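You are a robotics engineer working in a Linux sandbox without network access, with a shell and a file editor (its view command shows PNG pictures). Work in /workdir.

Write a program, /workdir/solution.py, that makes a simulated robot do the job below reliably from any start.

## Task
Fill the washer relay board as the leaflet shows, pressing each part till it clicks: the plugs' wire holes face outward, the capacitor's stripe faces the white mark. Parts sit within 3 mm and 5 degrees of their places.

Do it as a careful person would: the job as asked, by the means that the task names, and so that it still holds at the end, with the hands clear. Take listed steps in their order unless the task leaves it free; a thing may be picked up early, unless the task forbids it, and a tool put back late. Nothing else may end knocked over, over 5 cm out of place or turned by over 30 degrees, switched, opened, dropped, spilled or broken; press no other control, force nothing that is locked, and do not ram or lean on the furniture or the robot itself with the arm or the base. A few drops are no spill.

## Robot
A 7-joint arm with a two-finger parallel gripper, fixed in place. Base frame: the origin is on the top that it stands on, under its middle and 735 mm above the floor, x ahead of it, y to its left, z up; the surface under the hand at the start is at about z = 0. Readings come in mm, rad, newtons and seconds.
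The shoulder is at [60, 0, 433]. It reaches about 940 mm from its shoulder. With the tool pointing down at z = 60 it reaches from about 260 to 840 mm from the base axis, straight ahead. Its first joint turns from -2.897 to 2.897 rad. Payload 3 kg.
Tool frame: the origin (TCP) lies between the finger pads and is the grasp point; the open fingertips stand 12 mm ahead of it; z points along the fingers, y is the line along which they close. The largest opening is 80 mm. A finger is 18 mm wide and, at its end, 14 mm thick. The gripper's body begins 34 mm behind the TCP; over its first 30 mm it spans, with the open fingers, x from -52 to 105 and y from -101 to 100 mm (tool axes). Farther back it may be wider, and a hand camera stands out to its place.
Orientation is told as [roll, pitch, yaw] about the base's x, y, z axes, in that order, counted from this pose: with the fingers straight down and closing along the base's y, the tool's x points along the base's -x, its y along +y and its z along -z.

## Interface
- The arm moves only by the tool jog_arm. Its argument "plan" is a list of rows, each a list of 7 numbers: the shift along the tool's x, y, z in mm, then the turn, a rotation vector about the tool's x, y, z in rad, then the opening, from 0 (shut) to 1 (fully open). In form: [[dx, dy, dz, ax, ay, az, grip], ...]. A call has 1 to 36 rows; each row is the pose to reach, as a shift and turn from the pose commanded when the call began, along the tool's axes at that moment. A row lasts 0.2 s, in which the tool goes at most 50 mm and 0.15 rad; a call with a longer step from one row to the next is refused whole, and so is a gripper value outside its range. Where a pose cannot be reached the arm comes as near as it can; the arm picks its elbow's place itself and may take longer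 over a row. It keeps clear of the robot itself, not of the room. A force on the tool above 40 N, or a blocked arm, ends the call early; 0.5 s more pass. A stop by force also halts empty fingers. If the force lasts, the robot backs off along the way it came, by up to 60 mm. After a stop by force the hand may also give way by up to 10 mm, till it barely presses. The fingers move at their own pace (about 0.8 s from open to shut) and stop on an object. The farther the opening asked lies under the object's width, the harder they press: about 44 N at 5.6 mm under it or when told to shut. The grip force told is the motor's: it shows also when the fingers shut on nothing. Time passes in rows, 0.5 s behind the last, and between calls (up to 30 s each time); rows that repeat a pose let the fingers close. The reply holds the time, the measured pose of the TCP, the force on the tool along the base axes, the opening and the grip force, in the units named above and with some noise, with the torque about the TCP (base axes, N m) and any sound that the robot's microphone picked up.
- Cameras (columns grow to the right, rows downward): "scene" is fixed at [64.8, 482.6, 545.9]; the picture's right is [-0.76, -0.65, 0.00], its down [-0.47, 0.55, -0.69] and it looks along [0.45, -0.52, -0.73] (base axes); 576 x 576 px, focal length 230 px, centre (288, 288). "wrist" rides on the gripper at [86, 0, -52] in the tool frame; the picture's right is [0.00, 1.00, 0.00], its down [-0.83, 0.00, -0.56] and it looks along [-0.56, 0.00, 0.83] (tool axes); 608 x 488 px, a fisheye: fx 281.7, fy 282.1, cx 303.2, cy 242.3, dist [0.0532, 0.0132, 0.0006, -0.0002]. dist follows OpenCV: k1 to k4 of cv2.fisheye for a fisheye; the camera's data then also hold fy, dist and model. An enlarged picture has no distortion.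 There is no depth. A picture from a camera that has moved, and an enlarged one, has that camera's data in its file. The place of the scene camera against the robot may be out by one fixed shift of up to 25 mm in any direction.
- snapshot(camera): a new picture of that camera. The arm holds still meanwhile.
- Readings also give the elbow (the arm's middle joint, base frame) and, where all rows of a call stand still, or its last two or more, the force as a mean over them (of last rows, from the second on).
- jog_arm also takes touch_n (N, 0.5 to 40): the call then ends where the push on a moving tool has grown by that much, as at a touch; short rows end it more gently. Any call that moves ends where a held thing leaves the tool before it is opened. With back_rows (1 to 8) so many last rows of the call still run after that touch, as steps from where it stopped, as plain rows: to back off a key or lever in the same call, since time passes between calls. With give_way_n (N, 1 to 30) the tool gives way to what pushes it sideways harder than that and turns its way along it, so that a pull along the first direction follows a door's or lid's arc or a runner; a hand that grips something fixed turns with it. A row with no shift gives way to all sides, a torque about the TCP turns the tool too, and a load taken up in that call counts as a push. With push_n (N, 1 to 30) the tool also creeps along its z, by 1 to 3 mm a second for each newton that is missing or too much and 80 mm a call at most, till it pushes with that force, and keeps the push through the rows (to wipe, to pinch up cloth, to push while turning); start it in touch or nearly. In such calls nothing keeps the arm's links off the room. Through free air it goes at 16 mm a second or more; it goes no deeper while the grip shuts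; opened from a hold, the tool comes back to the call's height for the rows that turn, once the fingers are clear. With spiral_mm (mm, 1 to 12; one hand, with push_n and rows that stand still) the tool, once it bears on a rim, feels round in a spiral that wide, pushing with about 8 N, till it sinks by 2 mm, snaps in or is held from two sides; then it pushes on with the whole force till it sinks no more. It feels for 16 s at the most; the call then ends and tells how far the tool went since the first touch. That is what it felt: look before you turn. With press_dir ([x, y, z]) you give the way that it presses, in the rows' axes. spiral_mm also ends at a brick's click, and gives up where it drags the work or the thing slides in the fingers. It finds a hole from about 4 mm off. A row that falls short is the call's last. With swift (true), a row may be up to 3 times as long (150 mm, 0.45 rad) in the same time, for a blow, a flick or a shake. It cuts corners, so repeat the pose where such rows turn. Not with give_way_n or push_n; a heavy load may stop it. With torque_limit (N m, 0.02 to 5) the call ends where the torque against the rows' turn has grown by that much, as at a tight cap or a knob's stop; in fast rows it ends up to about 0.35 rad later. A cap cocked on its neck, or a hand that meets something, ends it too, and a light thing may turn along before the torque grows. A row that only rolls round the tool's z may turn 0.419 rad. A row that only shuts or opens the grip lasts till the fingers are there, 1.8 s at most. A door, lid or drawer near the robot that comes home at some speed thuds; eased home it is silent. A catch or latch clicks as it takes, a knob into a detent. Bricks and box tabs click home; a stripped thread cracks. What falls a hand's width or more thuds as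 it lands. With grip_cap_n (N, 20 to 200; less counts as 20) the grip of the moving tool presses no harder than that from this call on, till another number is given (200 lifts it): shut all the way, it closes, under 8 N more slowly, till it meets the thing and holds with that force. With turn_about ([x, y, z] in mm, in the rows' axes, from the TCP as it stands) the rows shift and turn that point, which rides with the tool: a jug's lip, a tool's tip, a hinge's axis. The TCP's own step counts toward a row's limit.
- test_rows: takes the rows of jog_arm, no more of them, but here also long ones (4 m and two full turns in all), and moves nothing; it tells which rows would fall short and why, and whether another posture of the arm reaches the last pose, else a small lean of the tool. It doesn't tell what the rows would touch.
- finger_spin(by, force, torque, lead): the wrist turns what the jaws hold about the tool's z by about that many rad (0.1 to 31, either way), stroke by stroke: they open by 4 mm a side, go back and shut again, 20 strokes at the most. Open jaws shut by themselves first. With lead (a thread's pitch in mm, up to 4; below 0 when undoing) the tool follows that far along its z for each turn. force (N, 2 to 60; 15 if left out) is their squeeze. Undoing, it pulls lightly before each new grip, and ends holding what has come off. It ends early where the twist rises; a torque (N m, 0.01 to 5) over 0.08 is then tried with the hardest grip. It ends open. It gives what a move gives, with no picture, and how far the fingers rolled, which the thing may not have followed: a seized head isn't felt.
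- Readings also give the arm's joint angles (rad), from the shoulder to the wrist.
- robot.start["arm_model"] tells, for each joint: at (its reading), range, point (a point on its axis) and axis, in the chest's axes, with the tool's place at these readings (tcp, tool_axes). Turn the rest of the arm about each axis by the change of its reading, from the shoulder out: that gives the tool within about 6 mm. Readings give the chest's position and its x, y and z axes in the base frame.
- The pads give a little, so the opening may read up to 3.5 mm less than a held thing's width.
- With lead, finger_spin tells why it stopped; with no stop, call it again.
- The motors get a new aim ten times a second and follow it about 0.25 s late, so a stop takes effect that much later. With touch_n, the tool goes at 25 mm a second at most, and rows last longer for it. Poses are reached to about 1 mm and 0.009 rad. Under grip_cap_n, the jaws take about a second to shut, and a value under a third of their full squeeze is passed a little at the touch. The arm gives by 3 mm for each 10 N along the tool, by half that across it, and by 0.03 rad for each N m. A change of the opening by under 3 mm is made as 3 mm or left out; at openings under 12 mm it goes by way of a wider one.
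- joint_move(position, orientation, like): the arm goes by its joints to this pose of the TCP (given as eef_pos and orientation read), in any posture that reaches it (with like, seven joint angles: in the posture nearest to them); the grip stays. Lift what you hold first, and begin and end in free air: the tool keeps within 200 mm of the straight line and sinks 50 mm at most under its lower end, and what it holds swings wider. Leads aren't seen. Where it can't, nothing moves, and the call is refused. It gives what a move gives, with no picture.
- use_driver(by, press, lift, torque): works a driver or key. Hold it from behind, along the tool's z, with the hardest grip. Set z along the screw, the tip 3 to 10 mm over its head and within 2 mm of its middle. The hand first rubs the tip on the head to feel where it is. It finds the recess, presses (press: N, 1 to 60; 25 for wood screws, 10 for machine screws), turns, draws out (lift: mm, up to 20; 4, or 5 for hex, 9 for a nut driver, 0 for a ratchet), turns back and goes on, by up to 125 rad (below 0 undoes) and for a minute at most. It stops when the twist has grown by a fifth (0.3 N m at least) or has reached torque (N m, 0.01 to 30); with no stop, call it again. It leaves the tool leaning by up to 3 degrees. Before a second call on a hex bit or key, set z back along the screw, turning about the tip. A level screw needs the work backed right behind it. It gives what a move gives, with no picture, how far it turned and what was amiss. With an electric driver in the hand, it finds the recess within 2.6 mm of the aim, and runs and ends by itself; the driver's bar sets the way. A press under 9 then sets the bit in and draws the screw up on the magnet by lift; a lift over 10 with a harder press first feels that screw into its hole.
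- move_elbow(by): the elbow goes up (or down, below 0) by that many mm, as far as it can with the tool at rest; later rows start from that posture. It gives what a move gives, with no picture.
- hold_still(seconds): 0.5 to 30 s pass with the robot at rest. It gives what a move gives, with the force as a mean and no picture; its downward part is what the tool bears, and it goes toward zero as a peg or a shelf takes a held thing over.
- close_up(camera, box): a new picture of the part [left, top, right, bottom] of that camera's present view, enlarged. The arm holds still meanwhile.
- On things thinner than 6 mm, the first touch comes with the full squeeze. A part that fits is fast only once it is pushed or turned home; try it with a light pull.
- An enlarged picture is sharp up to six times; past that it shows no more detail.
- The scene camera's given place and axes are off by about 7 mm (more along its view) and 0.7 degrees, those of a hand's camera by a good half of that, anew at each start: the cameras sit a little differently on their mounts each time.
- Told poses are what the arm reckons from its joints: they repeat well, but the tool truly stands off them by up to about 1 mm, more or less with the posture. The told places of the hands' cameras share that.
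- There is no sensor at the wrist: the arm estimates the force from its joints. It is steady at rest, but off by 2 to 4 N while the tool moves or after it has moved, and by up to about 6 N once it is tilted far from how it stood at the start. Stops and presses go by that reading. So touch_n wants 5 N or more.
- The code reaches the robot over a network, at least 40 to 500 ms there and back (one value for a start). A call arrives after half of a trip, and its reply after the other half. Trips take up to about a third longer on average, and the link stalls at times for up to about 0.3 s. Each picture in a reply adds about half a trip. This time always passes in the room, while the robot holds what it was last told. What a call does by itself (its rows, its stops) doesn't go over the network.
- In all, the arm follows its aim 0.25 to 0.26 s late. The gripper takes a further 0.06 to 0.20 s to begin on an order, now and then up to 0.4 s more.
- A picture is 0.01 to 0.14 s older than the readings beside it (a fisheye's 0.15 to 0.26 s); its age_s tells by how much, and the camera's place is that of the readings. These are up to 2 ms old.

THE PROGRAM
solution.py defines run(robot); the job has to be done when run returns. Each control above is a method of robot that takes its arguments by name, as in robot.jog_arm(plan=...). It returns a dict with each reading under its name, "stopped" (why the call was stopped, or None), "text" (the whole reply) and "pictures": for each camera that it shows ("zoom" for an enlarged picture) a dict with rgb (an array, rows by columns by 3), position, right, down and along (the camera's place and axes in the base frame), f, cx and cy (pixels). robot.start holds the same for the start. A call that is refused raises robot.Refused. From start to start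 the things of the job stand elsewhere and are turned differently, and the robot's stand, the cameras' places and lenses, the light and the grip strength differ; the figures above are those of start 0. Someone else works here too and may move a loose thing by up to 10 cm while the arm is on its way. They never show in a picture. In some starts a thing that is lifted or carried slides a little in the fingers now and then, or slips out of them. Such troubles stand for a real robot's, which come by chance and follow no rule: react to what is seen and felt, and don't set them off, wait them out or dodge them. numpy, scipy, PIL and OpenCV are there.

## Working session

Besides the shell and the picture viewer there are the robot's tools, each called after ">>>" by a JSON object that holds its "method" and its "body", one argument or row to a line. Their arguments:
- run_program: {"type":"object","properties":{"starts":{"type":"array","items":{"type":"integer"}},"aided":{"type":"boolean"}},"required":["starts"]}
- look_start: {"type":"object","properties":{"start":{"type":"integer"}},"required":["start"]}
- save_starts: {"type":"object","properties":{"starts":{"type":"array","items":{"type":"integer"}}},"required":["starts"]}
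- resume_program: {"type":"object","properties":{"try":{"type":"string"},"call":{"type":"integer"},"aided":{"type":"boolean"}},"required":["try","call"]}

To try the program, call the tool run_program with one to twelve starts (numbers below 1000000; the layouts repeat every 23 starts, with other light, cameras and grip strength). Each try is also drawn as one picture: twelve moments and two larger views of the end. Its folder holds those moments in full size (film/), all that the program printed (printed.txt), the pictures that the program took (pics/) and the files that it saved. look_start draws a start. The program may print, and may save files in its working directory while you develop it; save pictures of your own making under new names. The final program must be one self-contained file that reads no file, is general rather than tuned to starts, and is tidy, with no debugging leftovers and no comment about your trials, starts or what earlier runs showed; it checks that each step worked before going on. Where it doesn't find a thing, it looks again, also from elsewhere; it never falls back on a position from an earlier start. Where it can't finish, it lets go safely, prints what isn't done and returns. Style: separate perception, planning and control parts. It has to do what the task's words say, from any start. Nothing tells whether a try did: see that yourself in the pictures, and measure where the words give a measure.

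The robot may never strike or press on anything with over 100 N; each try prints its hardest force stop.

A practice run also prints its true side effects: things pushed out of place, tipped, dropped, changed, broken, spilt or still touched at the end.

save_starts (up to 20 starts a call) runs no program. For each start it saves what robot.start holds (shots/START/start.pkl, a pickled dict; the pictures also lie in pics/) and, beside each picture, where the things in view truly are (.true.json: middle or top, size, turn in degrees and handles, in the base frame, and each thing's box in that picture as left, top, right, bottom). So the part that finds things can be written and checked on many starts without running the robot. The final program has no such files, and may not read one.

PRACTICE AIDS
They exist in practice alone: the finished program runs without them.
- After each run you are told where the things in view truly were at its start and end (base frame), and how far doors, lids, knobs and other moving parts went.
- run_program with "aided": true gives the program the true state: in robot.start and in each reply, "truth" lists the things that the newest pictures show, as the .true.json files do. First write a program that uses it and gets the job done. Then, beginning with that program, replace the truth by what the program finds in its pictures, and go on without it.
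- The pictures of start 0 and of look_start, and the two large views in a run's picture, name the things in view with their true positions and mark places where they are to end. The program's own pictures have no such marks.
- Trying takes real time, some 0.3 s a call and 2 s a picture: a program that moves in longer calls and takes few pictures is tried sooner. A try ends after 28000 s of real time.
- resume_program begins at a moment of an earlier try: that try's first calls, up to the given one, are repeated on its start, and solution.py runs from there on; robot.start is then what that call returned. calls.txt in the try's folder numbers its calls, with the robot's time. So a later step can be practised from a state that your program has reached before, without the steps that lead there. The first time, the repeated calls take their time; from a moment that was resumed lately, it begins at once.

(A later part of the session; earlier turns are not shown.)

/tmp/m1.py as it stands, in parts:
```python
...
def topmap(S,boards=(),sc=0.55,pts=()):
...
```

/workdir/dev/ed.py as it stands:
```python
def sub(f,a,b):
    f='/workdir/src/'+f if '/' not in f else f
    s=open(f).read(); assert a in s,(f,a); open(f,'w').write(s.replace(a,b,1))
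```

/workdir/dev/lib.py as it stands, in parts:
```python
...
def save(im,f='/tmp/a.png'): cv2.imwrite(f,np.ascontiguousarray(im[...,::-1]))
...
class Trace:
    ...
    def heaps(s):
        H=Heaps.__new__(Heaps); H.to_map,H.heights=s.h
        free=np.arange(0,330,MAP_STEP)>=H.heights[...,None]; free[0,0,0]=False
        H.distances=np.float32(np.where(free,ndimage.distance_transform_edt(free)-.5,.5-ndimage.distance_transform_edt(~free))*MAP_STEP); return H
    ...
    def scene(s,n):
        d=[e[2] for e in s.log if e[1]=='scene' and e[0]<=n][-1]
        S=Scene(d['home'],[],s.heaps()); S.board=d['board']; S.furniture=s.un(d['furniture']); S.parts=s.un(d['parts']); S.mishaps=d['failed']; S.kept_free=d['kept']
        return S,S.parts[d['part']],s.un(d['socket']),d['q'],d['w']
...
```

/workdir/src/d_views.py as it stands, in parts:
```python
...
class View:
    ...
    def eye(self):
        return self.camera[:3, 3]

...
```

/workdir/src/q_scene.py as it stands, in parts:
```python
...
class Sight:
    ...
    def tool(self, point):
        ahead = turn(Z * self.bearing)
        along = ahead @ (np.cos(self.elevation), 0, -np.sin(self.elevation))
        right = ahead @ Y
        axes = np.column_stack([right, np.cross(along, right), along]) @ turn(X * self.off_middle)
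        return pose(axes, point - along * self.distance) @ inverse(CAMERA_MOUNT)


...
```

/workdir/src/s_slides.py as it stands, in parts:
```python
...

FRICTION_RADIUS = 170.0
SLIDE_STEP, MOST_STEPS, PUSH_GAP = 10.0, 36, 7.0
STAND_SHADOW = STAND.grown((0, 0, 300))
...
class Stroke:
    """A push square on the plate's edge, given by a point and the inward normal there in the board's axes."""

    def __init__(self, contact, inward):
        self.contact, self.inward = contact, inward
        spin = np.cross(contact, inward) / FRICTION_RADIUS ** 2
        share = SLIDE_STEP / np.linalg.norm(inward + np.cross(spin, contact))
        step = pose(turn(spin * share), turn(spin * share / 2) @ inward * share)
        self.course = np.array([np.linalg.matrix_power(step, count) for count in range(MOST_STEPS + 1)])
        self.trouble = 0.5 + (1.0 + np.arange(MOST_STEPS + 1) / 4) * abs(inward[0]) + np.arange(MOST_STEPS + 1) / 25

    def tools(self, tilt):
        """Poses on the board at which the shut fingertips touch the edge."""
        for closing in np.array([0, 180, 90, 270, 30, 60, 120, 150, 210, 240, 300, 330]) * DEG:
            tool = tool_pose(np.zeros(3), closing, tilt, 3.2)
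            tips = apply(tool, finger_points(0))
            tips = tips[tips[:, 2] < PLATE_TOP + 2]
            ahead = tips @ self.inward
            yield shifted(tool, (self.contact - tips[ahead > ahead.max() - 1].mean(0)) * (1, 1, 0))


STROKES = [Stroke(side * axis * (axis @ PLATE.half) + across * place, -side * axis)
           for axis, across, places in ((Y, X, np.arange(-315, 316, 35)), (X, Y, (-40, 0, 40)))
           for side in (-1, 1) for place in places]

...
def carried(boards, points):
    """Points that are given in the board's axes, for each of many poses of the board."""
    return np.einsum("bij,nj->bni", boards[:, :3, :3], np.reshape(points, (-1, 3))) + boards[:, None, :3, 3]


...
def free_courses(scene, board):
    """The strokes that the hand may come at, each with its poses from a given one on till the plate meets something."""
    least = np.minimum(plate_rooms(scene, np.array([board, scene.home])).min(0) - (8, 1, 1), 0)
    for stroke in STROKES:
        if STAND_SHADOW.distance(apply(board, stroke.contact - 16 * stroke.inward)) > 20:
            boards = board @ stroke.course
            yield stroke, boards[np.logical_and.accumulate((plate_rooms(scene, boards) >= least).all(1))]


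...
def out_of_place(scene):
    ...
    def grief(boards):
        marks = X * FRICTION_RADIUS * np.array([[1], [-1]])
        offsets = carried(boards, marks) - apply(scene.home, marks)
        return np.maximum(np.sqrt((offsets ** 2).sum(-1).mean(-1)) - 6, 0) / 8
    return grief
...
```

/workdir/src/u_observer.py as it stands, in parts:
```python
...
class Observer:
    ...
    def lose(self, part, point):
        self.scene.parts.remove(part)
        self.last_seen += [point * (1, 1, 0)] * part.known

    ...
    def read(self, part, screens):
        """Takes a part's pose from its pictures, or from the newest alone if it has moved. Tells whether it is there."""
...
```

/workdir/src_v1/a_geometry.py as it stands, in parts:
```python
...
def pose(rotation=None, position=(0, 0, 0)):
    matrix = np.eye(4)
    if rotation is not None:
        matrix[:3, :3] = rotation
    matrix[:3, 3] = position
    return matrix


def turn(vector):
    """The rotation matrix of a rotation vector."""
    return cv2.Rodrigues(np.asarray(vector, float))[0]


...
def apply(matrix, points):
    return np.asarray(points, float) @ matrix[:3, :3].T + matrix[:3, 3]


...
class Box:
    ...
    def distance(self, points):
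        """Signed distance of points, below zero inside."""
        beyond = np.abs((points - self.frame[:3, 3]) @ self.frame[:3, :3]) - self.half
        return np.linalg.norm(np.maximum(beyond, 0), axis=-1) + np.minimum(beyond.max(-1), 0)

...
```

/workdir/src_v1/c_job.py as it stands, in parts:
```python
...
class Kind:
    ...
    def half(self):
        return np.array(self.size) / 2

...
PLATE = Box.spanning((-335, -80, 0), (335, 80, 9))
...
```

```bash
cd /workdir && for s in 138 139 140; do d=runs/017_start$s; echo "## $d"; grep -E "plan_slide|plan_move|measure_board|^[A-Z]|jog_arm|REFUSED|fit_board" $d/printed.txt | cut -c1-190 | head -60; done
```

```text
## runs/017_start138
5 fit_board 0.64 (3.5 0.2 4.2)(0.6 -0.3 -0.5) 
16 fit_board 0.67 (0.5 0.6 4.0)(-0.2 -0.0 0.1) 
19 fit_board 0.67 (2.0 0.1 3.6)(0.3 0.1 0.0) 
23 fit_board 0.66 (-0.7 0.5 3.5)(-0.3 -0.1 0.1) 
29 fit_board 0.66 (0.5 0.4 3.9)(0.4 0.2 -0.0) 
186 plan_slide [(280, 80, 110, '0'), (-280, -80, 160, '-26')] grief 9.2 [12s]
186 plan_move == - white plug SET tilt 0>0 open 38 to (188 474 22) 
202     jog_arm {'touch_n': 6} [187.7, 473.7, 22.7] F [0.5, -1.7, 1.4] w 17.1 row 6: the force on the tool changed by as much as was asked  
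205 plan_move == - buzzer SET tilt -14>-14 open 30 to (381 242 16) 
220     jog_arm {'touch_n': 6} [381.0, 242.0, 16.0] F [-0.3, -1.0, 1.4] w 14.3 row 6: the force on the tool changed by as much as was asked  
223 plan_move == - cube relay SET tilt 46>-31 open 26 to (356 341 20) 
243     jog_arm {'touch_n': 6} [356.3, 341.0, 20.0] F [-0.8, -1.4, 0.7] w 18.2 row 6: the force on the tool changed by as much as was asked  
277 plan_slide [(280, 80, 110, '0'), (-280, -80, 160, '-26')] grief 9.2 [12s]
285     jog_arm {'touch_n': 37.0} [437.7, -134.3, 17.8] F [10.3, 7.9, 2.9] w 0.0   
292 fit_board 0.66 (9.1 -26.7 -0.1)(0.3 -0.0 6.5) 
292 measure_board stroke-> (-3,-57,-9.6)
292 plan_slide [(335, -40, 20, '0'), (-280, -80, 260, '38')] grief 12.2 [10s]
292 plan_move == - cube relay SET tilt 0>0 open 33 to (103 473 14) 
316 plan_move == - cube relay SET tilt 0>0 open 33 to (402 306 14) 
332     jog_arm {'touch_n': 6} [401.5, 306.3, 14.2] F [0.5, 0.8, 0.8] w 18.9 row 7: the force on the tool changed by as much as was asked  
351 plan_slide [(-315, -80, 40, '38'), (-280, -80, 190, '38')] grief 12.2 [8s]
356     jog_arm {'touch_n': 37.0} [-34.1, 271.2, 19.2] F [-10.5, -10.8, 8.9] w 0.0   
364 fit_board 0.63 (-1.4 10.3 -0.2)(0.3 0.1 1.3) 
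364 measure_board stroke-> (-0,-40,-12.4)
373 plan_slide [(-280, -80, 190, '38')] grief 9.8 [9s]
373 plan_move == - red plug SET tilt 0>0 open 27 to (343 -352 23) 
386     jog_arm {'touch_n': 6} [343.3, -352.4, 22.5] F [1.9, 1.1, 1.5] w 11.9 row 6: the force on the tool changed by as much as was asked  
395 plan_slide [(-280, -80, 190, '38')] grief 9.8 [9s]
402     jog_arm {'touch_n': 37.0} [85.2, 316.0, 20.4] F [-11.9, -8.4, 13.0] w 0.0   
410 fit_board 0.67 (-9.4 33.7 -0.1)(0.1 -0.1 6.5) 
410 measure_board stroke-> (20,23,-23.5)
410 plan_slide [(-280, -80, 10, '0')] grief 0.7 [4s]
414     jog_arm {'touch_n': 37.0} [90.8, 314.4, 15.5] F [-5.6, -3.8, 0.1] w 0.0   
418 fit_board 0.66 (-0.1 0.9 -0.1)(-0.1 0.0 0.9) 
418 measure_board stroke-> (21,26,-24.1)
418 plan_slide [] grief 0.2 [4s]
529 plan_slide [(-70, 80, 70, '0'), (280, -80, 110, '0')] grief 9.1 [25s]
534     jog_arm {'touch_n': 37.0} [270.3, 166.2, 16.8] F [12.9, 5.6, -0.5] w 0.0   
Trouble: the board was not found again.
Trouble: the board was not found again.
536     jog_arm {'touch_n': 20} [275.6, 169.5, 112.2] F [0.1, 0.9, 0.4] w 0.0   
Not done: C1, T1, K4, HS, K1, K2, K3, F1, BZ, J3, J2, J1
## runs/017_start139
5 fit_board 0.65 (0.3 0.9 -8.1)(0.3 -0.3 -0.9) 
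16 fit_board 0.69 (2.5 3.3 -9.8)(0.2 0.1 -0.1) 
20 fit_board 0.66 (2.6 5.2 -9.9)(-0.3 -0.1 -0.0) 
26 fit_board 0.67 (0.4 -1.6 -7.7)(0.3 -0.1 0.0) 
180 plan_slide [(-315, -80, 20, '-14'), (-245, -80, 200, '38')] grief 9.6 [11s]
180 plan_move == - buzzer SET tilt 0>0 open 30 to (113 509 14) 
189     jog_arm {'touch_n': 9.0} [107.1, 344.9, 21.4] F [-0.6, -1.5, -0.7] w 30.0 row 6: the force on the tool changed by as much as was asked  
Trouble: the fingers met something on their way to the buzzer.
198     jog_arm {'touch_n': 37.0} [-72.9, 286.5, 17.6] F [-4.3, -13.1, 4.8] w 0.0   
205 fit_board 0.71 (-1.0 3.8 -0.3)(0.3 0.2 1.3) 
205 measure_board stroke-> (-0,8,-1.4)
208 fit_board 0.70 (0.0 -0.2 -0.5)(0.3 0.1 -0.0) 
208 measure_board stroke-> (-0,8,-1.5)
225 plan_slide [(-280, -80, 230, '-26')] grief 8.8 [14s]
225 plan_move == - buzzer SET tilt 14>14 open 31 to (113 509 21) 
240     jog_arm {'touch_n': 6} [113.3, 509.2, 20.9] F [-0.4, -3.0, 0.3] w 14.1 row 6: the force on the tool changed by as much as was asked  
249 plan_slide [(-280, -80, 70, '-26'), (-210, -80, 120, '-26')] grief 8.8 [19s]
256     jog_arm {'touch_n': 37.0} [-8.4, 314.5, 19.1] F [-7.9, -13.1, 7.4] w 0.0   
262 fit_board 0.71 (-3.6 18.4 -0.1)(-0.3 0.1 3.0) 
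262 measure_board stroke-> (1,43,-7.2)
Traceback (most recent call last):
TypeError: can't multiply sequence by non-int of type 'numpy.bool'
## runs/017_start140
5 fit_board 0.63 (-0.8 -1.4 5.7)(0.5 0.0 1.0) 
17 fit_board 0.64 (-1.5 -5.9 5.2)(-0.0 0.3 -0.1) 
27 fit_board 0.64 (0.2 -2.8 5.7)(0.6 -0.0 -0.1) 
33 fit_board 0.63 (-0.3 -6.8 5.4)(0.1 0.3 -0.1) 
39 fit_board 0.65 (2.5 -1.8 4.9)(0.7 -0.1 -0.1) 
197 plan_slide [(315, -80, 70, '-14')] grief 5.1 [12s]
206     jog_arm {'touch_n': 37.0} [42.0, -249.7, 19.0] F [-7.1, 10.1, 8.2] w 0.0   
213 fit_board 0.65 (4.0 18.5 -0.3)(0.2 0.0 -3.8) 
213 measure_board stroke-> (-1,34,5.8)
213 plan_slide [] grief 0.2 [4s]
329 plan_slide [(70, 80, 40, '0')] grief 4.1 [10s]
334     jog_arm {'touch_n': 37.0} [320.8, -143.2, 15.3] F [7.8, -5.9, -2.5] w 0.0   
340 fit_board 0.67 (-0.6 -0.4 0.1)(0.6 -0.0 2.0) 
340 measure_board stroke-> (1,3,1.0)
340 plan_slide [] grief 0.0 [4s]
Not done: C1, T1, K4, HS, K1, K2, K3, F1, BZ, J3, J2, J1
```

```bash
cd /workdir && for s in 141 159 160; do d=runs/017_start$s; echo "## $d"; grep -E "plan_slide|plan_move|measure_board|^[A-Z]|jog_arm" $d/printed.txt | cut -c1-170 | head -60; done; cat dev/t_slide.py; cat /tmp/x_slide.py
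```

```text
## runs/017_start141
193 plan_slide [(280, 80, 160, '0'), (-245, -80, 160, '38')] grief 9.4 [15s]
193 plan_move == - cube relay SET tilt 0>0 open 38 to (212 452 22) 
206     jog_arm {'touch_n': 6} [212.8, 452.7, 17.5] F [0.5, 0.5, 0.3] w 18.5 row 6: the force on the tool changed by as much as was asked  
209 plan_move == - buzzer SET tilt -30>47 open 30 to (395 304 16) 
224     jog_arm {'touch_n': 6} [395.6, 304.2, 17.1] F [0.0, -2.0, 0.7] w 14.3 row 6: the force on the tool changed by as much as was asked  
240 plan_slide [(280, 80, 160, '0'), (-245, -80, 160, '38')] grief 9.4 [16s]
246     jog_arm {'touch_n': 37.0} [424.4, -151.9, 17.6] F [21.7, 3.3, -2.0] w 0.0   
252 measure_board stroke-> (-2,-64,-12.4)
282 plan_slide [(105, -80, 110, '38'), (315, 80, 180, '0')] grief 12.6 [11s]
282 plan_move == - heater relay SET tilt 0>0 open 42 to (338 -354 14) 
298     jog_arm {'touch_n': 6} [338.7, -354.1, 14.6] F [0.9, -0.9, -0.5] w 27.3 row 6: the force on the tool changed by as much as was asked  
308 plan_slide [(105, -80, 110, '38'), (315, 80, 180, '0')] grief 12.6 [12s]
314     jog_arm {'touch_n': 37.0} [261.6, -70.0, 21.8] F [2.9, 0.7, 0.8] w 0.0 sed its limit at 42 N (the readings are from after the stop)  
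320 measure_board stroke-> (8,10,-1.6)
Trouble: the fixture doesn't slide.
323 measure_board stroke-> (8,10,-1.7)
333 plan_slide [(315, 80, 110, '0'), (-280, -80, 120, '-14')] grief 7.8 [21s]
340     jog_arm {'touch_n': 37.0} [464.8, -165.6, 18.1] F [9.8, 5.9, 5.3] w 0.0   
346 measure_board stroke-> (3,-45,-11.0)
346 plan_slide [(335, -40, 20, '0'), (-280, -80, 210, '38')] grief 10.6 [11s]
346 plan_move == - transformer SET tilt 0>0 open 46 to (106 474 14) 
360     jog_arm {'touch_n': 6} [106.4, 474.0, 14.9] F [0.0, -0.8, 1.2] w 32.0 row 7: the force on the tool changed by as much as was asked  
369 plan_slide [(-335, 0, 20, '0'), (-315, -80, 190, '38')] grief 10.6 [10s]
374     jog_arm {'touch_n': 37.0} [30.9, 319.4, 16.9] F [-10.0, 15.4, 0.2] w 0.0   
380 measure_board stroke-> (18,-48,-11.1)
380 plan_slide [(-315, -80, 200, '38')] grief 11.1 [8s]
387     jog_arm {'touch_n': 37.0} [66.2, 323.8, 20.4] F [-12.0, -9.1, 12.1] w 0.0   
395 measure_board stroke-> (35,11,-22.0)
395 plan_slide [(-280, -80, 20, '0')] grief 1.4 [13s]
400     jog_arm {'touch_n': 37.0} [92.0, 293.2, 15.8] F [-7.7, -7.3, 0.5] w 0.0   
405 measure_board stroke-> (38,20,-23.1)
405 plan_slide [] grief 0.0 [4s]
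516 plan_slide [(0, 80, 70, '0'), (280, -80, 160, '0')] grief 9.3 [29s]
522     jog_arm {'touch_n': 37.0} [313.0, 69.8, 16.3] F [10.7, 2.5, -1.0] w 0.0   
528 measure_board stroke-> (11,-41,-23.9)
528 plan_slide [(315, -80, 170, '0')] grief 9.5 [19s]
533     jog_arm {'touch_n': 37.0} [374.0, -243.1, 17.3] F [-12.2, -6.6, 7.4] w 0.0   
552 measure_board stroke-> (33,21,-12.8)
552 plan_slide [(-280, 80, 70, '0'), (335, 40, 30, '0')] grief 6.0 [25s]
557     jog_arm {'touch_n': 37.0} [146.0, 328.8, 17.8] F [12.6, 3.0, 7.4] w 0.0   
562 measure_board stroke-> (25,-15,-6.7)
562 plan_slide [(210, -80, 40, '0'), (335, 0, 20, '0')] grief 3.7 [17s]
566     jog_arm {'touch_n': 37.0} [344.5, -148.5, 16.1] F [-8.7, -5.5, 2.1] w 0.0   
570 measure_board stroke-> (27,8,-2.9)
570 plan_slide [(335, 40, 30, '0')] grief 3.0 [15s]
575     jog_arm {'touch_n': 37.0} [520.9, -137.4, 17.7] F [10.3, -14.6, 0.3] w 0.0   
582 measure_board stroke-> (5,13,-1.8)
582 plan_slide [(-105, 80, 20, '0')] grief 1.1 [15s]
586     jog_arm {'touch_n': 37.0} [234.5, 213.8, 16.2] F [10.4, 6.2, 2.9] w 0.0   
591 measure_board stroke-> (6,-1,0.2)
591 plan_slide [] grief 0.0 [5s]
Not done: C1, T1, K4, HS, K1, K2, K3, F1, BZ, J3, J2, J1
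## runs/017_start159
189 plan_slide [(-210, -80, 240, '38')] grief 11.6 [10s]
194     jog_arm {'touch_n': 37.0} [37.3, 342.2, 20.0] F [-17.0, -8.0, 11.9] w 0.0   
202 measure_board stroke-> (5,75,-12.3)
202 plan_slide [(-280, -80, 110, '0')] grief 4.8 [10s]
206     jog_arm {'touch_n': 37.0} [88.1, 456.2, 16.6] F [-10.3, -7.2, 5.3] w 0.0   
210 measure_board stroke-> (20,131,-22.2)
210 plan_slide [(280, 80, 70, '-14')] grief 1.4 [8s]
218     jog_arm {'touch_n': 37.0} [419.1, -34.4, 20.0] F [11.1, 7.8, 6.4] w 0.0   
226 measure_board stroke-> (6,98,-28.1)
226 plan_slide [] grief 1.1 [4s]
347 plan_slide [(-140, 80, 170, '0')] grief 15.3 [9s]
352     jog_arm {'touch_n': 37.0} [166.4, 348.4, 17.2] F [9.8, 3.3, 4.9] w 0.0   
357 measure_board stroke-> (-28,13,-13.7)
357 plan_slide [(-315, 80, 70, '0'), (-335, -40, 30, '-26')] grief 5.6 [12s]
362     jog_arm {'touch_n': 37.0} [14.3, 468.1, 17.5] F [12.6, 3.4, 4.9] w 0.0   
367 measure_board stroke-> (-35,-21,-7.8)
367 plan_slide [(210, -80, 40, '38'), (-335, 0, 30, '0')] grief 5.1 [7s]
372     jog_arm {'touch_n': 37.0} [230.3, -49.1, 19.2] F [-11.4, -4.2, 7.3] w 0.0   
377     jog_arm {} [347.6, 123.4, 205.1] F [-1.3, -0.6, 0.4] w 0.0 ed in row 2: the arm was blocked (arm near the robot's body)  
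381 measure_board stroke-> (-32,2,-4.0)
381 plan_slide [(-335, -40, 40, '-26')] grief 3.6 [10s]
388     jog_arm {'touch_n': 9.0} [-119.0, 411.2, 23.9] F [-0.1, -1.1, 2.1] w 0.0 row 8: the force on the tool changed by as much as was asked  
Trouble: the fingers met something on their way to the plate's edge.
395     jog_arm {} [165.6, 217.1, 174.4] F [0.9, -0.5, -0.8] w 0.0 ed in row 1: the arm was blocked (arm near the robot's body)  
396     jog_arm {} [165.8, 216.6, 174.3] F [0.7, -0.9, 0.2] w 0.0 ed in row 1: the arm was blocked (arm near the robot's body)  
399 measure_board stroke-> (-32,2,-4.0)
399 plan_slide [(-335, -40, 40, '28')] grief 3.6 [9s]
402     jog_arm {'touch_n': 9.0} [-118.9, 411.3, 23.7] F [0.8, 0.4, 2.2] w 0.0 row 8: the force on the tool changed by as much as was asked  
Trouble: the fingers met something on their way to the plate's edge.
410 measure_board stroke-> (-32,3,-4.1)
410 plan_slide [(-315, 80, 20, '0'), (-335, 0, 30, '0')] grief 3.6 [9s]
415     jog_arm {'touch_n': 37.0} [-0.2, 464.5, 16.1] F [11.1, 6.5, 1.0] w 0.0   
421 measure_board stroke-> (-33,-6,-2.6)
421 plan_slide [(-335, -40, 40, '14')] grief 3.5 [8s]
425     jog_arm {'touch_n': 9.0} [-131.5, 405.7, 24.6] F [-1.2, 0.1, 5.0] w 0.0 row 8: the force on the tool changed by as much as was asked  
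Trouble: the fingers met something on their way to the plate's edge.
431 measure_board stroke-> (-33,-6,-2.7)
431 plan_slide [(-335, 0, 30, '0')] grief 3.5 [8s]
435     jog_arm {'touch_n': 9.0} [-88.7, 442.3, 23.9] F [0.3, -1.6, 4.0] w 0.0 row 8: the force on the tool changed by as much as was asked  
Trouble: the fingers met something on their way to the plate's edge.
441 measure_board stroke-> (-33,-6,-2.7)
441 plan_slide [(-335, 0, 30, '0')] grief 3.6 [8s]
445     jog_arm {'touch_n': 9.0} [-101.7, 430.6, 24.4] F [0.1, -0.5, 5.2] w 0.0 row 8: the force on the tool changed by as much as was asked  
Trouble: the fingers met something on their way to the plate's edge.
451 measure_board stroke-> (-33,-6,-2.7)
451 plan_slide [(-335, 0, 30, '14')] grief 3.6 [8s]
455     jog_arm {'touch_n': 9.0} [-87.0, 441.9, 24.3] F [0.0, 0.1, 4.2] w 0.0 row 8: the force on the tool changed by as much as was asked  
Trouble: the fingers met something on their way to the plate's edge.
461 measure_board stroke-> (-33,-5,-2.7)
461 plan_slide [(-335, 0, 30, '-26')] grief 3.5 [16s]
465     jog_arm {'touch_n': 9.0} [-84.7, 441.2, 27.1] F [0.3, -0.7, 4.0] w 0.0 row 8: the force on the tool changed by as much as was asked  
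Trouble: the fingers met something on their way to the plate's edge.
471 measure_board stroke-> (-33,-5,-2.7)
471 plan_slide [(175, -80, 20, '-26'), (-335, 0, 30, '-14')] grief 3.5 [21s]
477     jog_arm {'touch_n': 37.0} [216.3, -18.6, 19.3] F [-13.6, -11.0, 2.4] w 0.0   
482 measure_board stroke-> (-32,4,-1.1)
482 plan_slide [(-335, 0, 30, '-14')] grief 3.3 [25s]
487     jog_arm {'touch_n': 9.0} [-97.3, 435.4, 22.2] F [-0.1, -2.8, 4.9] w 0.0 row 8: the force on the tool changed by as much as was asked  
Trouble: the fingers met something on their way to the plate's edge.
Trouble: the board was not found again.
## runs/017_start160
187 plan_slide [(-70, -80, 80, '-26')] grief 15.1 [12s]
191     jog_arm {'touch_n': 37.0} [211.9, 264.5, 18.3] F [-18.5, -1.7, 2.9] w 0.0   
203 measure_board stroke-> (6,62,-9.2)
203 plan_slide [(-105, -80, 10, '0')] grief 0.8 [4s]
207     jog_arm {'touch_n': 37.0} [229.5, 298.3, 15.0] F [-9.8, 0.9, 0.4] w 0.0   
215 measure_board stroke-> (7,68,-10.2)
215 plan_slide [] grief 0.0 [4s]
339 plan_slide [(-70, 80, 80, '0')] grief 8.5 [16s]
346     jog_arm {'touch_n': 37.0} [322.9, 254.1, 16.8] F [14.4, -1.6, 0.6] w 0.0   
352 measure_board stroke-> (2,3,-0.6)
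352 plan_slide [] grief 0.0 [6s]
Not done: C1, T1, K4, HS, K1, K2, K3, F1, BZ, J3, J2, J1
exec(open('/workdir/dev/m1.py').read().split("if __name__=='__main__' and len")[0])
def rel(S,B): E=inverse(S.home)@B; return f'({E[0,3]:.0f},{E[1,3]:.0f},{np.degrees(yaw_of(E)):.0f})'
def tilts(scene):
    o=[];board=scene.board
    for s in SOCKETS:
        r=next(seating_reaches(Space([PLATE.placed(board),SOCKET_BLOCK.placed(board)]+[x.kind.box.placed(board@x.seat) for x in SOCKETS[:SOCKETS.index(s)]]+scene.furniture),board,s),None)
        o.append('X' if r is None else f'{np.degrees(np.arcsin(r[1].tool[2,0])):.0f}')
    return ' '.join(o)
def bring(S,g,rho,trail,pts):
    global FRICTION_RADIUS
    for i in range(10):
        t=time.time(); r=plan_slide(S,g)
        if not r: print('  none',round(time.time()-t)); break
        p=r[0]; n=min(len(p.boards)-1,13)
        for x in swept_parts(S,np.concatenate([x.boards for x in r]),-1.5): S.parts.remove(x); print('  moved',x.kind.name)
        FRICTION_RADIUS=rho; B=S.board@Stroke(p.stroke.contact,p.stroke.inward).course[n]; FRICTION_RADIUS=170.
        pts.append(p.reach.tool[:3,3]); S.move_board(B); trail.append(B)
        print('  push',[(*x.stroke.contact[:2].astype(int).tolist(),len(x.boards)*10-10) for x in r],f'tilt {np.degrees(np.arcsin(p.reach.tool[2,0])):.0f} cost {p.reach.costs.min():.1f}',rel(S,B),f'grief {g(B[None])[0]:.1f} rooms',plate_rooms(S,B[None]).round(),round(time.time()-t),flush=True)
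rho=float(sys.argv[1])
for k in map(int,sys.argv[2:]):
    S=scene_of(k); t=time.time(); stuck=S.loose(BLUE_PLUG)[0] if k in(20,22) else None
    print(k,can_be_filled(S)); trail=[];pts=[]
    bring(S,lack_of_room(S,1,stuck),rho,trail,pts); print('  ',tilts(S))
    im=topmap(S,trail[-1:],pts=pts); cv2.putText(im,str(k),(5,20),0,.7,(0,0,0),2); save(im,f'/tmp/sl{k}.png')
    S.parts=[Part(s.kind,S.board@s.seat,True,s) for s in SOCKETS]; print('  back'); bring(S,out_of_place(S),rho,trail,pts)

def _work(self):
    self.observer.survey()
    self.scene, self.hand = self.observer.scene, Hand(self.arm, self.observer)
    _p('missing',[k.name for k in self.scene.missing()])
    self.observer.search()
    stuck=self.scene.loose(BLUE_PLUG)[0] if can_be_filled(self.scene) else None
    self.attempt(self.slide, lack_of_room(self.scene, 1, stuck))
    _p('slide done',can_be_filled(self.scene))
    for p in self.scene.loose(): p.doubt()
    self.catch_up()
    self.attempt(self.slide, out_of_place(self.scene))
    self.attempt(self.hand.withdraw)
Fitter.work=_work
```

```bash
cd /workdir && ls runs/017_start159 runs/017_start159/film; cat dev/m1.py; cat src/i_clutter.py
```

```text
runs/017_start159:
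calls.txt
film
film.png
pics
printed.txt
solution.py
trace.pkl

runs/017_start159/film:
00_0s.png
01_37s.png
02_90s.png
03_125s.png
04_180s.png
05_250s.png
06_349s.png
07_482s.png
08_670s.png
09_786s.png
10_928s.png
11_1065s.png
exec(open('/workdir/dev/lib.py').read())
def topmap(S,boards=(),sc=0.55,pts=()):
    W,Hh=int(1300*sc),int(760*sc); im=np.full((Hh,W,3),235,np.uint8)
    toh=inverse(S.home)
    def px(P): 
        q=apply(toh,P); return np.round(np.stack([(q[...,0]+650)*sc,(420-q[...,1])*sc],-1)).astype(np.int32)
    ys,xs=np.mgrid[:Hh,:W]; P=apply(S.home,np.stack([xs/sc-650,420-ys/sc,0*xs],-1))
    h=S.heaps.height(P); im[h>0]=np.stack([255-h,200-h,60+0*h],-1)[h>0].clip(0,255)
    def poly(b,c,t=1): cv2.polylines(im,[cv2.convexHull(px(b.corners()))],True,c,t)
    for b in S.furniture[:2]: poly(b,(0,0,0))
    poly(STAND,(90,90,90),2); poly(PEDESTAL,(90,90,90)); poly(COLUMN,(150,150,150))
    poly(PLATE.placed(S.home),(0,0,255)); poly(FRAME.placed(S.home),(0,0,255))
    for B in boards: poly(PLATE.placed(B),(0,160,0)); poly(FRAME.placed(B),(0,160,0))
    for p in S.parts: poly(p.box,(255,0,0))
    for p in pts: cv2.circle(im,tuple(map(int,px(p))),3,(255,0,255),-1)
    return im
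if __name__=='__main__' and len(sys.argv)>1 and 'm1' in sys.argv[0]:
    ims=[]
    for k in map(int,sys.argv[1:]):
        im=topmap(scene_of(k)); cv2.putText(im,str(k),(5,20),0,.7,(0,0,0),2); ims.append(im)
    save(np.vstack([np.hstack(ims[i:i+2]) for i in range(0,len(ims),2)]))


# ======================================================================================
# Perception: the leaflet's stand and the cloths on the bench
# ======================================================================================

LEAFLET_WIDTH, LEAFLET_DEPTH, LEAFLET_RIDGE = 420.0, 193.0, np.array([0, 135.0, 265.0])
MAP_STEP, MAP_HALF = 6.0, np.array([720.0, 450.0])
HEAP_SLOPE, HEAP_TOP = 1.4, 135.0


def paperiness(view):
    """How much each pixel looks like white paper, from 0 to 1."""
    image = cv2.GaussianBlur(view.rgb * view.lens.balance, (0, 0), 1.0)
    value, tint = image.mean(-1), tints(image)
    bench = np.percentile(value[tint[..., 1] <= min(-0.2, np.percentile(tint[..., 1], 10))], 50)
    warmth = tint[..., 0] - tint[..., 1]
    return ramp(warmth, 0.0, 0.07) * ramp(warmth, 0.36, 0.24) * ramp(value / bench, 0.5, 0.8)


def find_leaflet(views, board):
    """The pose of the middle of the leaflet's lower edge, or None. The sheet leans back along that pose's y."""
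    def on_sheet(across, up):
        return np.outer(across, X * LEAFLET_WIDTH / 2) + np.outer(up, LEAFLET_RIDGE)

    along, up, ends = np.linspace(-0.95, 0.95, 14), np.linspace(0.04, 0.6, 5), np.repeat((-1, 1), 5)
    edge = np.concatenate([on_sheet(along, 0 * along), on_sheet(ends, np.tile(up, 2))])
    inward = np.concatenate([np.tile(unit(LEAFLET_RIDGE), (14, 1)), np.outer(-ends, X)])
    outward = np.concatenate([np.tile(-Y, (14, 1)), np.outer(ends, X)])
    middle = on_sheet(*grid(np.linspace(-0.8, 0.8, 5), (0.2, 0.5, 0.8)).T)
    layers = [paperiness(view) for view in views]

    def search(centre, shifts, angles, band):
        trials = []
        points = np.concatenate([edge + band * inward, edge + band * outward, middle])
        weights = np.concatenate([np.ones(len(edge)), -np.ones(len(edge)), np.full(len(middle), 0.4)]) / len(edge)
        for angle in angles:
            place = centre @ flat_pose(0, 0, angle)
            tried = apply(place, points) + (shifts @ board[:3, :3].T)[:, None]
            merits = sum(sample(layer, view.pixels(tried)) * view.covers(view.pixels(tried)) for view, layer in zip(views, layers))
            merits = merits @ weights / len(views)
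            trials.append((merits.max(), shifted(place, board[:3, :3] @ shifts[merits.argmax()])))
        return trials

    rough = search(board, grid(spaced(-600, 600, 24), spaced(90, 400, 16), [0]), np.arange(-48, 49, 6) * DEG, 16)
    fine = [search(place, grid(spaced(-24, 24, 4), spaced(-16, 16, 4), [0]), np.arange(-4, 5) * DEG, 5) for place in best_of(rough, 4)]
    merit, place = max(itertools.chain(*fine), key=lambda trial: trial[0])
    return place if merit > 0.25 else None


def leaflet_boxes(leaflet):
    lean = np.arctan2(*LEAFLET_RIDGE[1:])
    half = LEAFLET_WIDTH / 2 + 6
    sheet = Box.spanning((-half, -4, 0), (half, 90, np.linalg.norm(LEAFLET_RIDGE) + 5)).placed(pose(turn(X * -lean)))
    return [box.placed(leaflet) for box in (sheet, Box.spanning((-half, 80, 0), (half, LEAFLET_DEPTH, 160)))]


def heap_heights(views, board, ground, screens):
    """Guessed heights of the large things whose colour is neither the bench's nor grey."""
    local = apply(inverse(board), ground)
    colours = [(view.colours(ground), view.shows(ground, screens)) for view in views]
    colours = [(tints(seen), shown & (seen.max(-1) > 0.3 * np.median(seen[shown]))) for seen, shown in colours]
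    beside = PLATE.distance(local) > 90
    bench = np.median(np.concatenate([tint[shown & beside] for tint, shown in colours]), 0)
    odd, plain = np.zeros(ground.shape[:2], bool), PLATE.distance(local) < 3
    for tint, shown in colours:
        share = np.clip(tint @ bench / (bench @ bench), -0.2, 1.45)
        difference = np.linalg.norm(tint - share[..., None] * bench, axis=-1)
        odd |= shown & (difference > 0.22)
        plain |= shown & (difference < 0.12)
    heaps = ndimage.binary_opening(ndimage.binary_closing(odd & ~plain, iterations=1), np.ones((3, 3)))
    labels, count = ndimage.label(heaps)
    large = ndimage.sum(heaps, labels, np.arange(count + 1)) * MAP_STEP ** 2 > 60 ** 2
    heaps = ndimage.binary_fill_holes(large[labels])
    return np.minimum((ndimage.distance_transform_edt(heaps) * MAP_STEP - 2).clip(0) * HEAP_SLOPE, HEAP_TOP)


class Heaps:
    """The heaps of cloth, as a map of heights round the fixture."""

    def __init__(self, views, board, screens):
        self.to_map = inverse(board)
        self.heights = heap_heights(views, board, ground_points(board, *MAP_HALF, MAP_STEP, 0), screens)
        free = np.arange(0, 330, MAP_STEP) >= self.heights[..., None]
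        free[0, 0, 0] = False
        self.distances = np.float32(np.where(free, ndimage.distance_transform_edt(free) - 0.5,
                                             0.5 - ndimage.distance_transform_edt(~free)) * MAP_STEP)

    def cells(self, points):
        cells = np.rint((apply(self.to_map, points) + (*MAP_HALF, 0)) / MAP_STEP).astype(int)
        return tuple(np.clip(cells[..., axis], 0, size - 1) for axis, size in zip((1, 0, 2), self.distances.shape))

    def distance(self, points):
        return self.distances[self.cells(points)]

    def height(self, points):
        return self.heights[self.cells(points)[:2]]

    def hides(self, points, eye):
        """Whether a heap stands between the eye and each point."""
        hidden = np.zeros(np.shape(points)[:-1], bool)
        for share in np.linspace(0.02, 0.8, 20):
            on_ray = points + (eye - points) * share
            hidden |= self.height(on_ray) > on_ray[..., 2]
        return hidden
```

```bash
cd /workdir && cat > /tmp/v1.py <<'E'
exec(open('/workdir/dev/m1.py').read().split("if __name__=='__main__' and len")[0])
T=Trace('017_start159'); S,*_=T.scene(381)
im=topmap(S,[S.board],pts=[np.array([-119.,411,0]),np.array([-88.7,442.3,0])])
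f=cv2.imread('/workdir/runs/017_start159/film/09_786s.png')[...,::-1]; print(f.shape)
f=cv2.resize(f,None,fx=im.shape[0]/f.shape[0],fy=im.shape[0]/f.shape[0])
save(np.hstack([im,f]))
E
python3 /tmp/v1.py
```

```text
(400, 640, 3)
```

View /tmp/a.png

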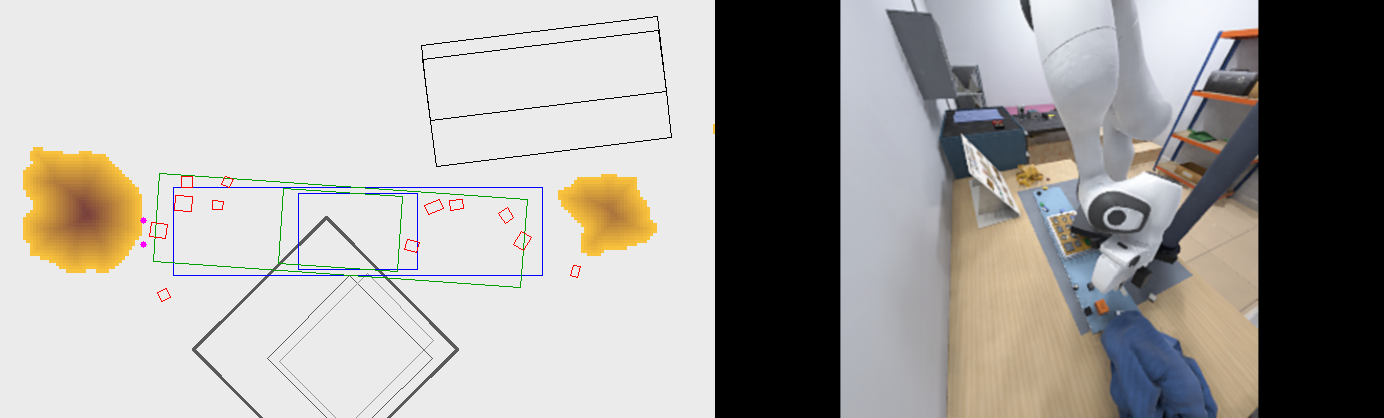

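```bash
cd /workdir && grep -H "real" runs/01[67]*/printed.txt; tail -3 runs/016_start120/calls.txt; grep -c close_up runs/016_start120/calls.txt; cut -d' ' -f1-8 runs/016_start120/calls.txt | head -5; cat > /tmp/fit.py <<'E'
import numpy as np
D=[(280,80,110,(0,0,0),(-3,-57,-9.6)),(-315,-80,40,(-3,-57,-9.6),(0,-40,-12.4)),(-280,-80,130,(0,-40,-12.4),(20,23,-23.5)),(-280,-80,70,(0,8,-1.5),(1,43,-7.2)),(315,-80,70,(0,0,0),(-1,34,5.8)),(70,80,40,(-1,34,5.8),(1,3,1.0)),(280,80,130,(0,0,0),(-2,-64,-12.4)),(105,-80,110,(-2,-64,-12.4),(8,10,-1.6)),(315,80,110,(8,10,-1.7),(3,-45,-11)),(-315,-80,130,(18,-48,-11.1),(35,11,-22)),(315,-80,130,(11,-41,-23.9),(33,21,-12.8)),(-280,80,70,(33,21,-12.8),(25,-15,-6.7)),(210,-80,40,(25,-15,-6.7),(27,8,-2.9)),(-210,-80,130,(0,0,0),(5,75,-12.3)),(-280,-80,110,(5,75,-12.3),(20,131,-22.2)),(280,80,70,(20,131,-22.2),(6,98,-28.1)),(-140,80,130,(6,98,-28.1),(-28,13,-13.7)),(-315,80,70,(-28,13,-13.7),(-35,-21,-7.8)),(-70,-80,80,(0,0,0),(6,62,-9.2)),(-70,80,80,(7,68,-10.2),(2,3,-.6))]
def T(x,y,a): a=np.radians(a); return np.array([[np.cos(a),-np.sin(a),x],[np.sin(a),np.cos(a),y],[0,0,1]])
for u,v,L,a,b in sorted(D,key=lambda d:abs(d[0])):
    E=np.linalg.inv(T(*a))@T(*b); p=np.linalg.solve(np.eye(2)-E[:2,:2],E[:2,2]); c=E@[u,v,1]
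    print(u,v,L,'pivot',p.round(),'contact moved',np.hypot(c[0]-u,c[1]-v).round(), 'model',round(-np.sign(u)*(330+4500/abs(u))))
E
python3 /tmp/fit.py
```

```text
runs/016_start120/printed.txt:1056 real 3932 robot 1657.3
runs/016_start133/printed.txt:750 real 1734 robot 1036.5
runs/017_start138/printed.txt:536 real 2686 cpu 311 robot 956.8 MB 347
runs/017_start139/printed.txt:280 real 1820 cpu 221 robot 629.1 MB 355
runs/017_start140/printed.txt:341 real 1171 cpu 241 robot 636.2 MB 350
runs/017_start141/printed.txt:595 real 2958 cpu 437 robot 1260.2 MB 355
runs/017_start159/printed.txt:489 real 3217 cpu 369 robot 1064.9 MB 352
runs/017_start160/printed.txt:353 real 1110 cpu 251 robot 707.0 MB 351
1054 1656.2 s jog_arm
1055 1657.3 s hold_still
1056 1657.4 s close_up
190
1 2.4 s jog_arm
2 4.2 s joint_move
3 5.3 s hold_still
4 5.4 s snapshot
5 7.4 s close_up
70 80 40 pivot [-371.   -2.] contact moved 38.0 model -394
-70 -80 80 pivot [388.  -6.] contact moved 74.0 model 394
-70 80 80 pivot [389.   7.] contact moved 78.0 model 394
105 -80 110 pivot [-397.    5.] contact moved 96.0 model -373
-140 80 130 pivot [365.  -6.] contact moved 128.0 model 362
210 -80 40 pivot [-348.    1.] contact moved 37.0 model -351
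-210 -80 130 pivot [351.  14.] contact moved 122.0 model 351
280 80 110 pivot [-341.  -11.] contact moved 105.0 model -346
-280 -80 130 pivot [342.   2.] contact moved 121.0 model 346
-280 -80 70 pivot [352.  17.] contact moved 64.0 model 346
280 80 130 pivot [-296.  -23.] contact moved 126.0 model -346
-280 80 70 pivot [346. -17.] contact moved 67.0 model 346
-280 -80 110 pivot [336.  13.] contact moved 107.0 model 346
280 80 70 pivot [-348.  -13.] contact moved 65.0 model -346
-315 -80 40 pivot [353.   6.] contact moved 33.0 model 344
315 -80 70 pivot [-336.    7.] contact moved 66.0 model -344
315 80 110 pivot [-341.   -7.] contact moved 107.0 model -344
-315 -80 130 pivot [323.   3.] contact moved 122.0 model 344
315 -80 130 pivot [-340.    7.] contact moved 128.0 model -344
-315 80 70 pivot [337.  -5.] contact moved 68.0 model 344
```

```bash
cd /workdir && cat > /tmp/e1.py <<'E'
exec(open('dev/ed.py').read())
f='src/s_slides.py'
sub(f,'''FRICTION_RADIUS = 170.0
SLIDE_STEP''','''SLIDE_STEP''')
sub(f,'''    """A push square on the plate's edge, given by a point and the inward normal there in the board's axes."""

    def __init__(self, contact, inward):
        self.contact, self.inward = contact, inward
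        spin = np.cross(contact, inward) / FRICTION_RADIUS ** 2
        share = SLIDE_STEP / np.linalg.norm(inward + np.cross(spin, contact))
        step = pose(turn(spin * share), turn(spin * share / 2) @ inward * share)
''','''    """A push square on the plate's edge, given by a point and the inward normal there in the board's axes.

    Pushed off its middle, the long plate swings about a point near its far end.
    """

    def __init__(self, contact, inward):
        self.contact, self.inward = contact, inward
        lever = np.cross(contact, inward)[2]
        step = pose(None, inward * SLIDE_STEP)
        if lever:
            pivot = -X * (np.sign(contact[0]) * PLATE.half[0] + 4000 / contact[0])
            swing = turn(Z * np.sign(lever) * SLIDE_STEP / np.linalg.norm(contact - pivot))
            step = pose(swing, pivot - swing @ pivot)
''')
sub(f,'''           for axis, across, places in ((Y, X, np.arange(-315, 316, 35)), (X, Y, (-40, 0, 40)))
           for side in (-1, 1) for place in places]''','''           for axis, across, places in ((Y, X, np.arange(-315, 316, 35)), (X, Y, [0]))
           for side in (-1, 1) for place in places if abs(place) != 35]''')
sub(f,'''        if STAND_SHADOW.distance(apply(board, stroke.contact - 16 * stroke.inward)) > 20:
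''','''        fingers = apply(board, stroke.contact - 16 * stroke.inward)
        if (STAND_SHADOW.distance(fingers) > 20 and scene.heaps.distance(fingers) > 18
                and all(np.linalg.norm(tool[:3, 3] - fingers) > 45 for tool in scene.mishaps)):
''')
sub(f,'''        marks = X * FRICTION_RADIUS * np.array([[1], [-1]])
        offsets = carried(boards, marks) - apply(scene.home, marks)
        return np.maximum(np.sqrt((offsets ** 2).sum(-1).mean(-1)) - 6, 0) / 8''','''        marks = np.outer((-170, 170), X)
        offsets = carried(boards, marks) - apply(scene.home, marks)
        return np.maximum(np.sqrt((offsets ** 2).sum(-1).mean(-1)) - 8, 0) / 8''')
sub('src/u_observer.py','''        self.last_seen += [point * (1, 1, 0)] * part.known''','''        if part.known:
            self.last_seen.append(point * (1, 1, 0))''')
E
python3 /tmp/e1.py
sed -i 's/    global FRICTION_RADIUS//; s/FRICTION_RADIUS=rho; B=S.board@Stroke(p.stroke.contact,p.stroke.inward).course\[n\]; FRICTION_RADIUS=170./B=p.boards[n]@flat_pose(*np.random.randn(2)*rho,np.random.randn()*rho*.003)/' dev/t_slide.py
export OMP_NUM_THREADS=1 OPENBLAS_NUM_THREADS=1
(python3 dev/t_slide.py 2 0 1 2 20 > /tmp/s1.txt 2>&1 &  python3 dev/t_slide.py 2 3 6 21 22 > /tmp/s2.txt 2>&1; wait); cat /tmp/s1.txt /tmp/s2.txt
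```

```text
0 False
  moved cube relay
  moved cube relay
  moved buzzer
  moved white plug
  push [(335, 0, 20), (-315, -80, 110)] tilt 0 cost 0.2 (-20,1,-0) grief 8.7 rooms [[12. 36. 24.]] 15
  push [(-315, -80, 100)] tilt 38 cost 0.7 (-14,51,-9) grief 2.7 rooms [[12.  5. 86.]] 20
  push [(70, 80, 40), (-245, -80, 70)] tilt -14 cost 0.4 (-20,12,-14) grief 5.3 rooms [[12. 54. 50.]] 19
  push [(-210, -80, 70)] tilt 38 cost 0.2 (-5,51,-20) grief 0.1 rooms [[12. 23. 94.]] 27
  none 7
   0 0 0 0 0 0 0 -12 0 0 0 -12
  back
  push [(70, -80, 20), (-210, 80, 120)] tilt -14 cost 0.2 (2,69,-18) grief 9.8 rooms [[ 12.   1. 113.]] 18
  push [(-105, 80, 110), (105, -80, 20)] tilt 0 cost 0.2 (-15,-14,-4) grief 2.0 rooms [[12. 60. 16.]] 14
  push [(105, -80, 20)] tilt 0 cost 0.8 (-15,-0,-2) grief 1.0 rooms [[12. 42. 26.]] 7
  none 3
1 False
  moved buzzer
  push [(-315, -80, 20), (-280, -80, 150)] tilt -14 cost 0.7 (3,12,-1) grief 8.0 rooms [[ 12. 113.  37.]] 10
  push [(-315, -80, 20), (-280, -80, 120)] tilt 0 cost 0.7 (0,21,-3) grief 7.2 rooms [[ 12. 112.  47.]] 12
  push [(-280, -80, 130)] tilt -14 cost 0.2 (13,92,-15) grief 0.0 rooms [[ 12.  85. 124.]] 16
  none 8
   0 0 0 0 0 0 0 -12 0 0 0 0
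  back
  push [(-70, 80, 110)] tilt 0 cost 0.2 (-1,3,-1) grief 0.0 rooms [[ 12. 122.  27.]] 18
  none 4
2 False
  push [(315, -80, 60)] tilt -14 cost 0.2 (-5,29,5) grief 0.0 rooms [[12.  3. 66.]] 11
  none 4
   0 0 0 0 0 0 0 0 0 -12 0 0
  back
  push [(70, 80, 30)] tilt 0 cost 0.3 (-6,6,1) grief 0.2 rooms [[12. 33. 31.]] 11
  none 4
20 True
  push [(315, -80, 60)] tilt 0 cost 0.2 (-2,31,5) grief 0.1 rooms [[12. 31. 59.]] 11
  none 4
   0 0 0 0 0 0 0 -12 0 0 0 0
  back
  push [(70, 80, 30)] tilt 0 cost 0.2 (0,8,1) grief 0.2 rooms [[12. 73. 32.]] 9
  none 4
3 False
  moved cube relay
  push [(70, -80, 50)] tilt 0 cost 0.7 (-4,42,6) grief 7.2 rooms [[12.  8. 50.]] 23
  none 12
   0 -12 0 0 X 0 0 X 0 0 0 38
  back
  push [(70, 80, 50)] tilt 0 cost 0.2 (-1,-2,1) grief 0.0 rooms [[12. 71. 19.]] 10
  none 5
6 False
  moved capacitor
  moved buzzer
  push [(-315, -80, 180)] tilt -14 cost 0.4 (5,67,-12) grief 2.7 rooms [[12. 69. 97.]] 11
  push [(-210, -80, 40)] tilt 0 cost 0.2 (10,89,-16) grief 0.2 rooms [[ 12.  71. 119.]] 17
  none 5
   0 0 0 0 0 0 0 -12 0 0 0 0
  back
  push [(-105, 80, 120)] tilt 0 cost 0.2 (-3,-3,-2) grief 0.0 rooms [[12. 87. 21.]] 17
  none 4
21 False
  push [(315, 80, 40), (-315, -80, 150)] tilt 0 cost 0.2 (-1,-19,-3) grief 12.5 rooms [[12. 52.  3.]] 7
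  push [(-280, -80, 140)] tilt 0 cost 0.6 (10,50,-15) grief 6.0 rooms [[12.  6. 68.]] 8
  push [(140, 80, 70), (-140, -80, 120)] tilt 38 cost 0.3 (-4,3,-23) grief 10.1 rooms [[12. 67. 10.]] 10
  push [(-315, -80, 160)] tilt 0 cost 0.2 (29,63,-34) grief 2.4 rooms [[12. 14. 57.]] 11
  push [(-315, -80, 30)] tilt 0 cost 0.2 (40,76,-37) grief 0.4 rooms [[12. -1. 69.]] 10
  none 4
   0 0 0 0 0 0 0 -12 0 0 0 -12
  back
  push [(-245, 80, 160), (245, -80, 50)] tilt 0 cost 0.7 (1,10,-25) grief 8.1 rooms [[12. 62. 16.]] 10
  push [(280, -80, 70), (-245, 80, 100)] tilt 38 cost 0.3 (13,48,-19) grief 8.3 rooms [[12. 14. 63.]] 9
  push [(-210, 80, 110), (245, -80, 40)] tilt 0 cost 0.2 (-1,-20,-8) grief 2.9 rooms [[12. 62.  2.]] 8
  push [(210, -80, 40)] tilt -14 cost 0.2 (0,6,-5) grief 1.0 rooms [[12. 30. 28.]] 7
  push [(-315, 80, 20)] tilt 0 cost 0.2 (-2,-5,-3) grief 0.3 rooms [[12. 36. 18.]] 3
  none 3
22 True
  push [(-70, -80, 80)] tilt -26 cost 0.2 (4,66,-10) grief 0.1 rooms [[12. 56. 54.]] 11
  none 7
   0 0 0 0 0 0 0 0 0 0 0 0
  back
  push [(-105, 80, 80)] tilt 0 cost 0.2 (-3,6,-0) grief 0.0 rooms [[12. 75. 28.]] 15
  none 5
```

```bash
cd /workdir && python3 -c "
import cv2,numpy as np
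i=[cv2.imread(f'/tmp/sl{k}.png') for k in (0,1,3,21)]
cv2.imwrite('/tmp/a.png',np.vstack([np.hstack(i[:2]),np.hstack(i[2:])]))"
```

```text
(no output)
```

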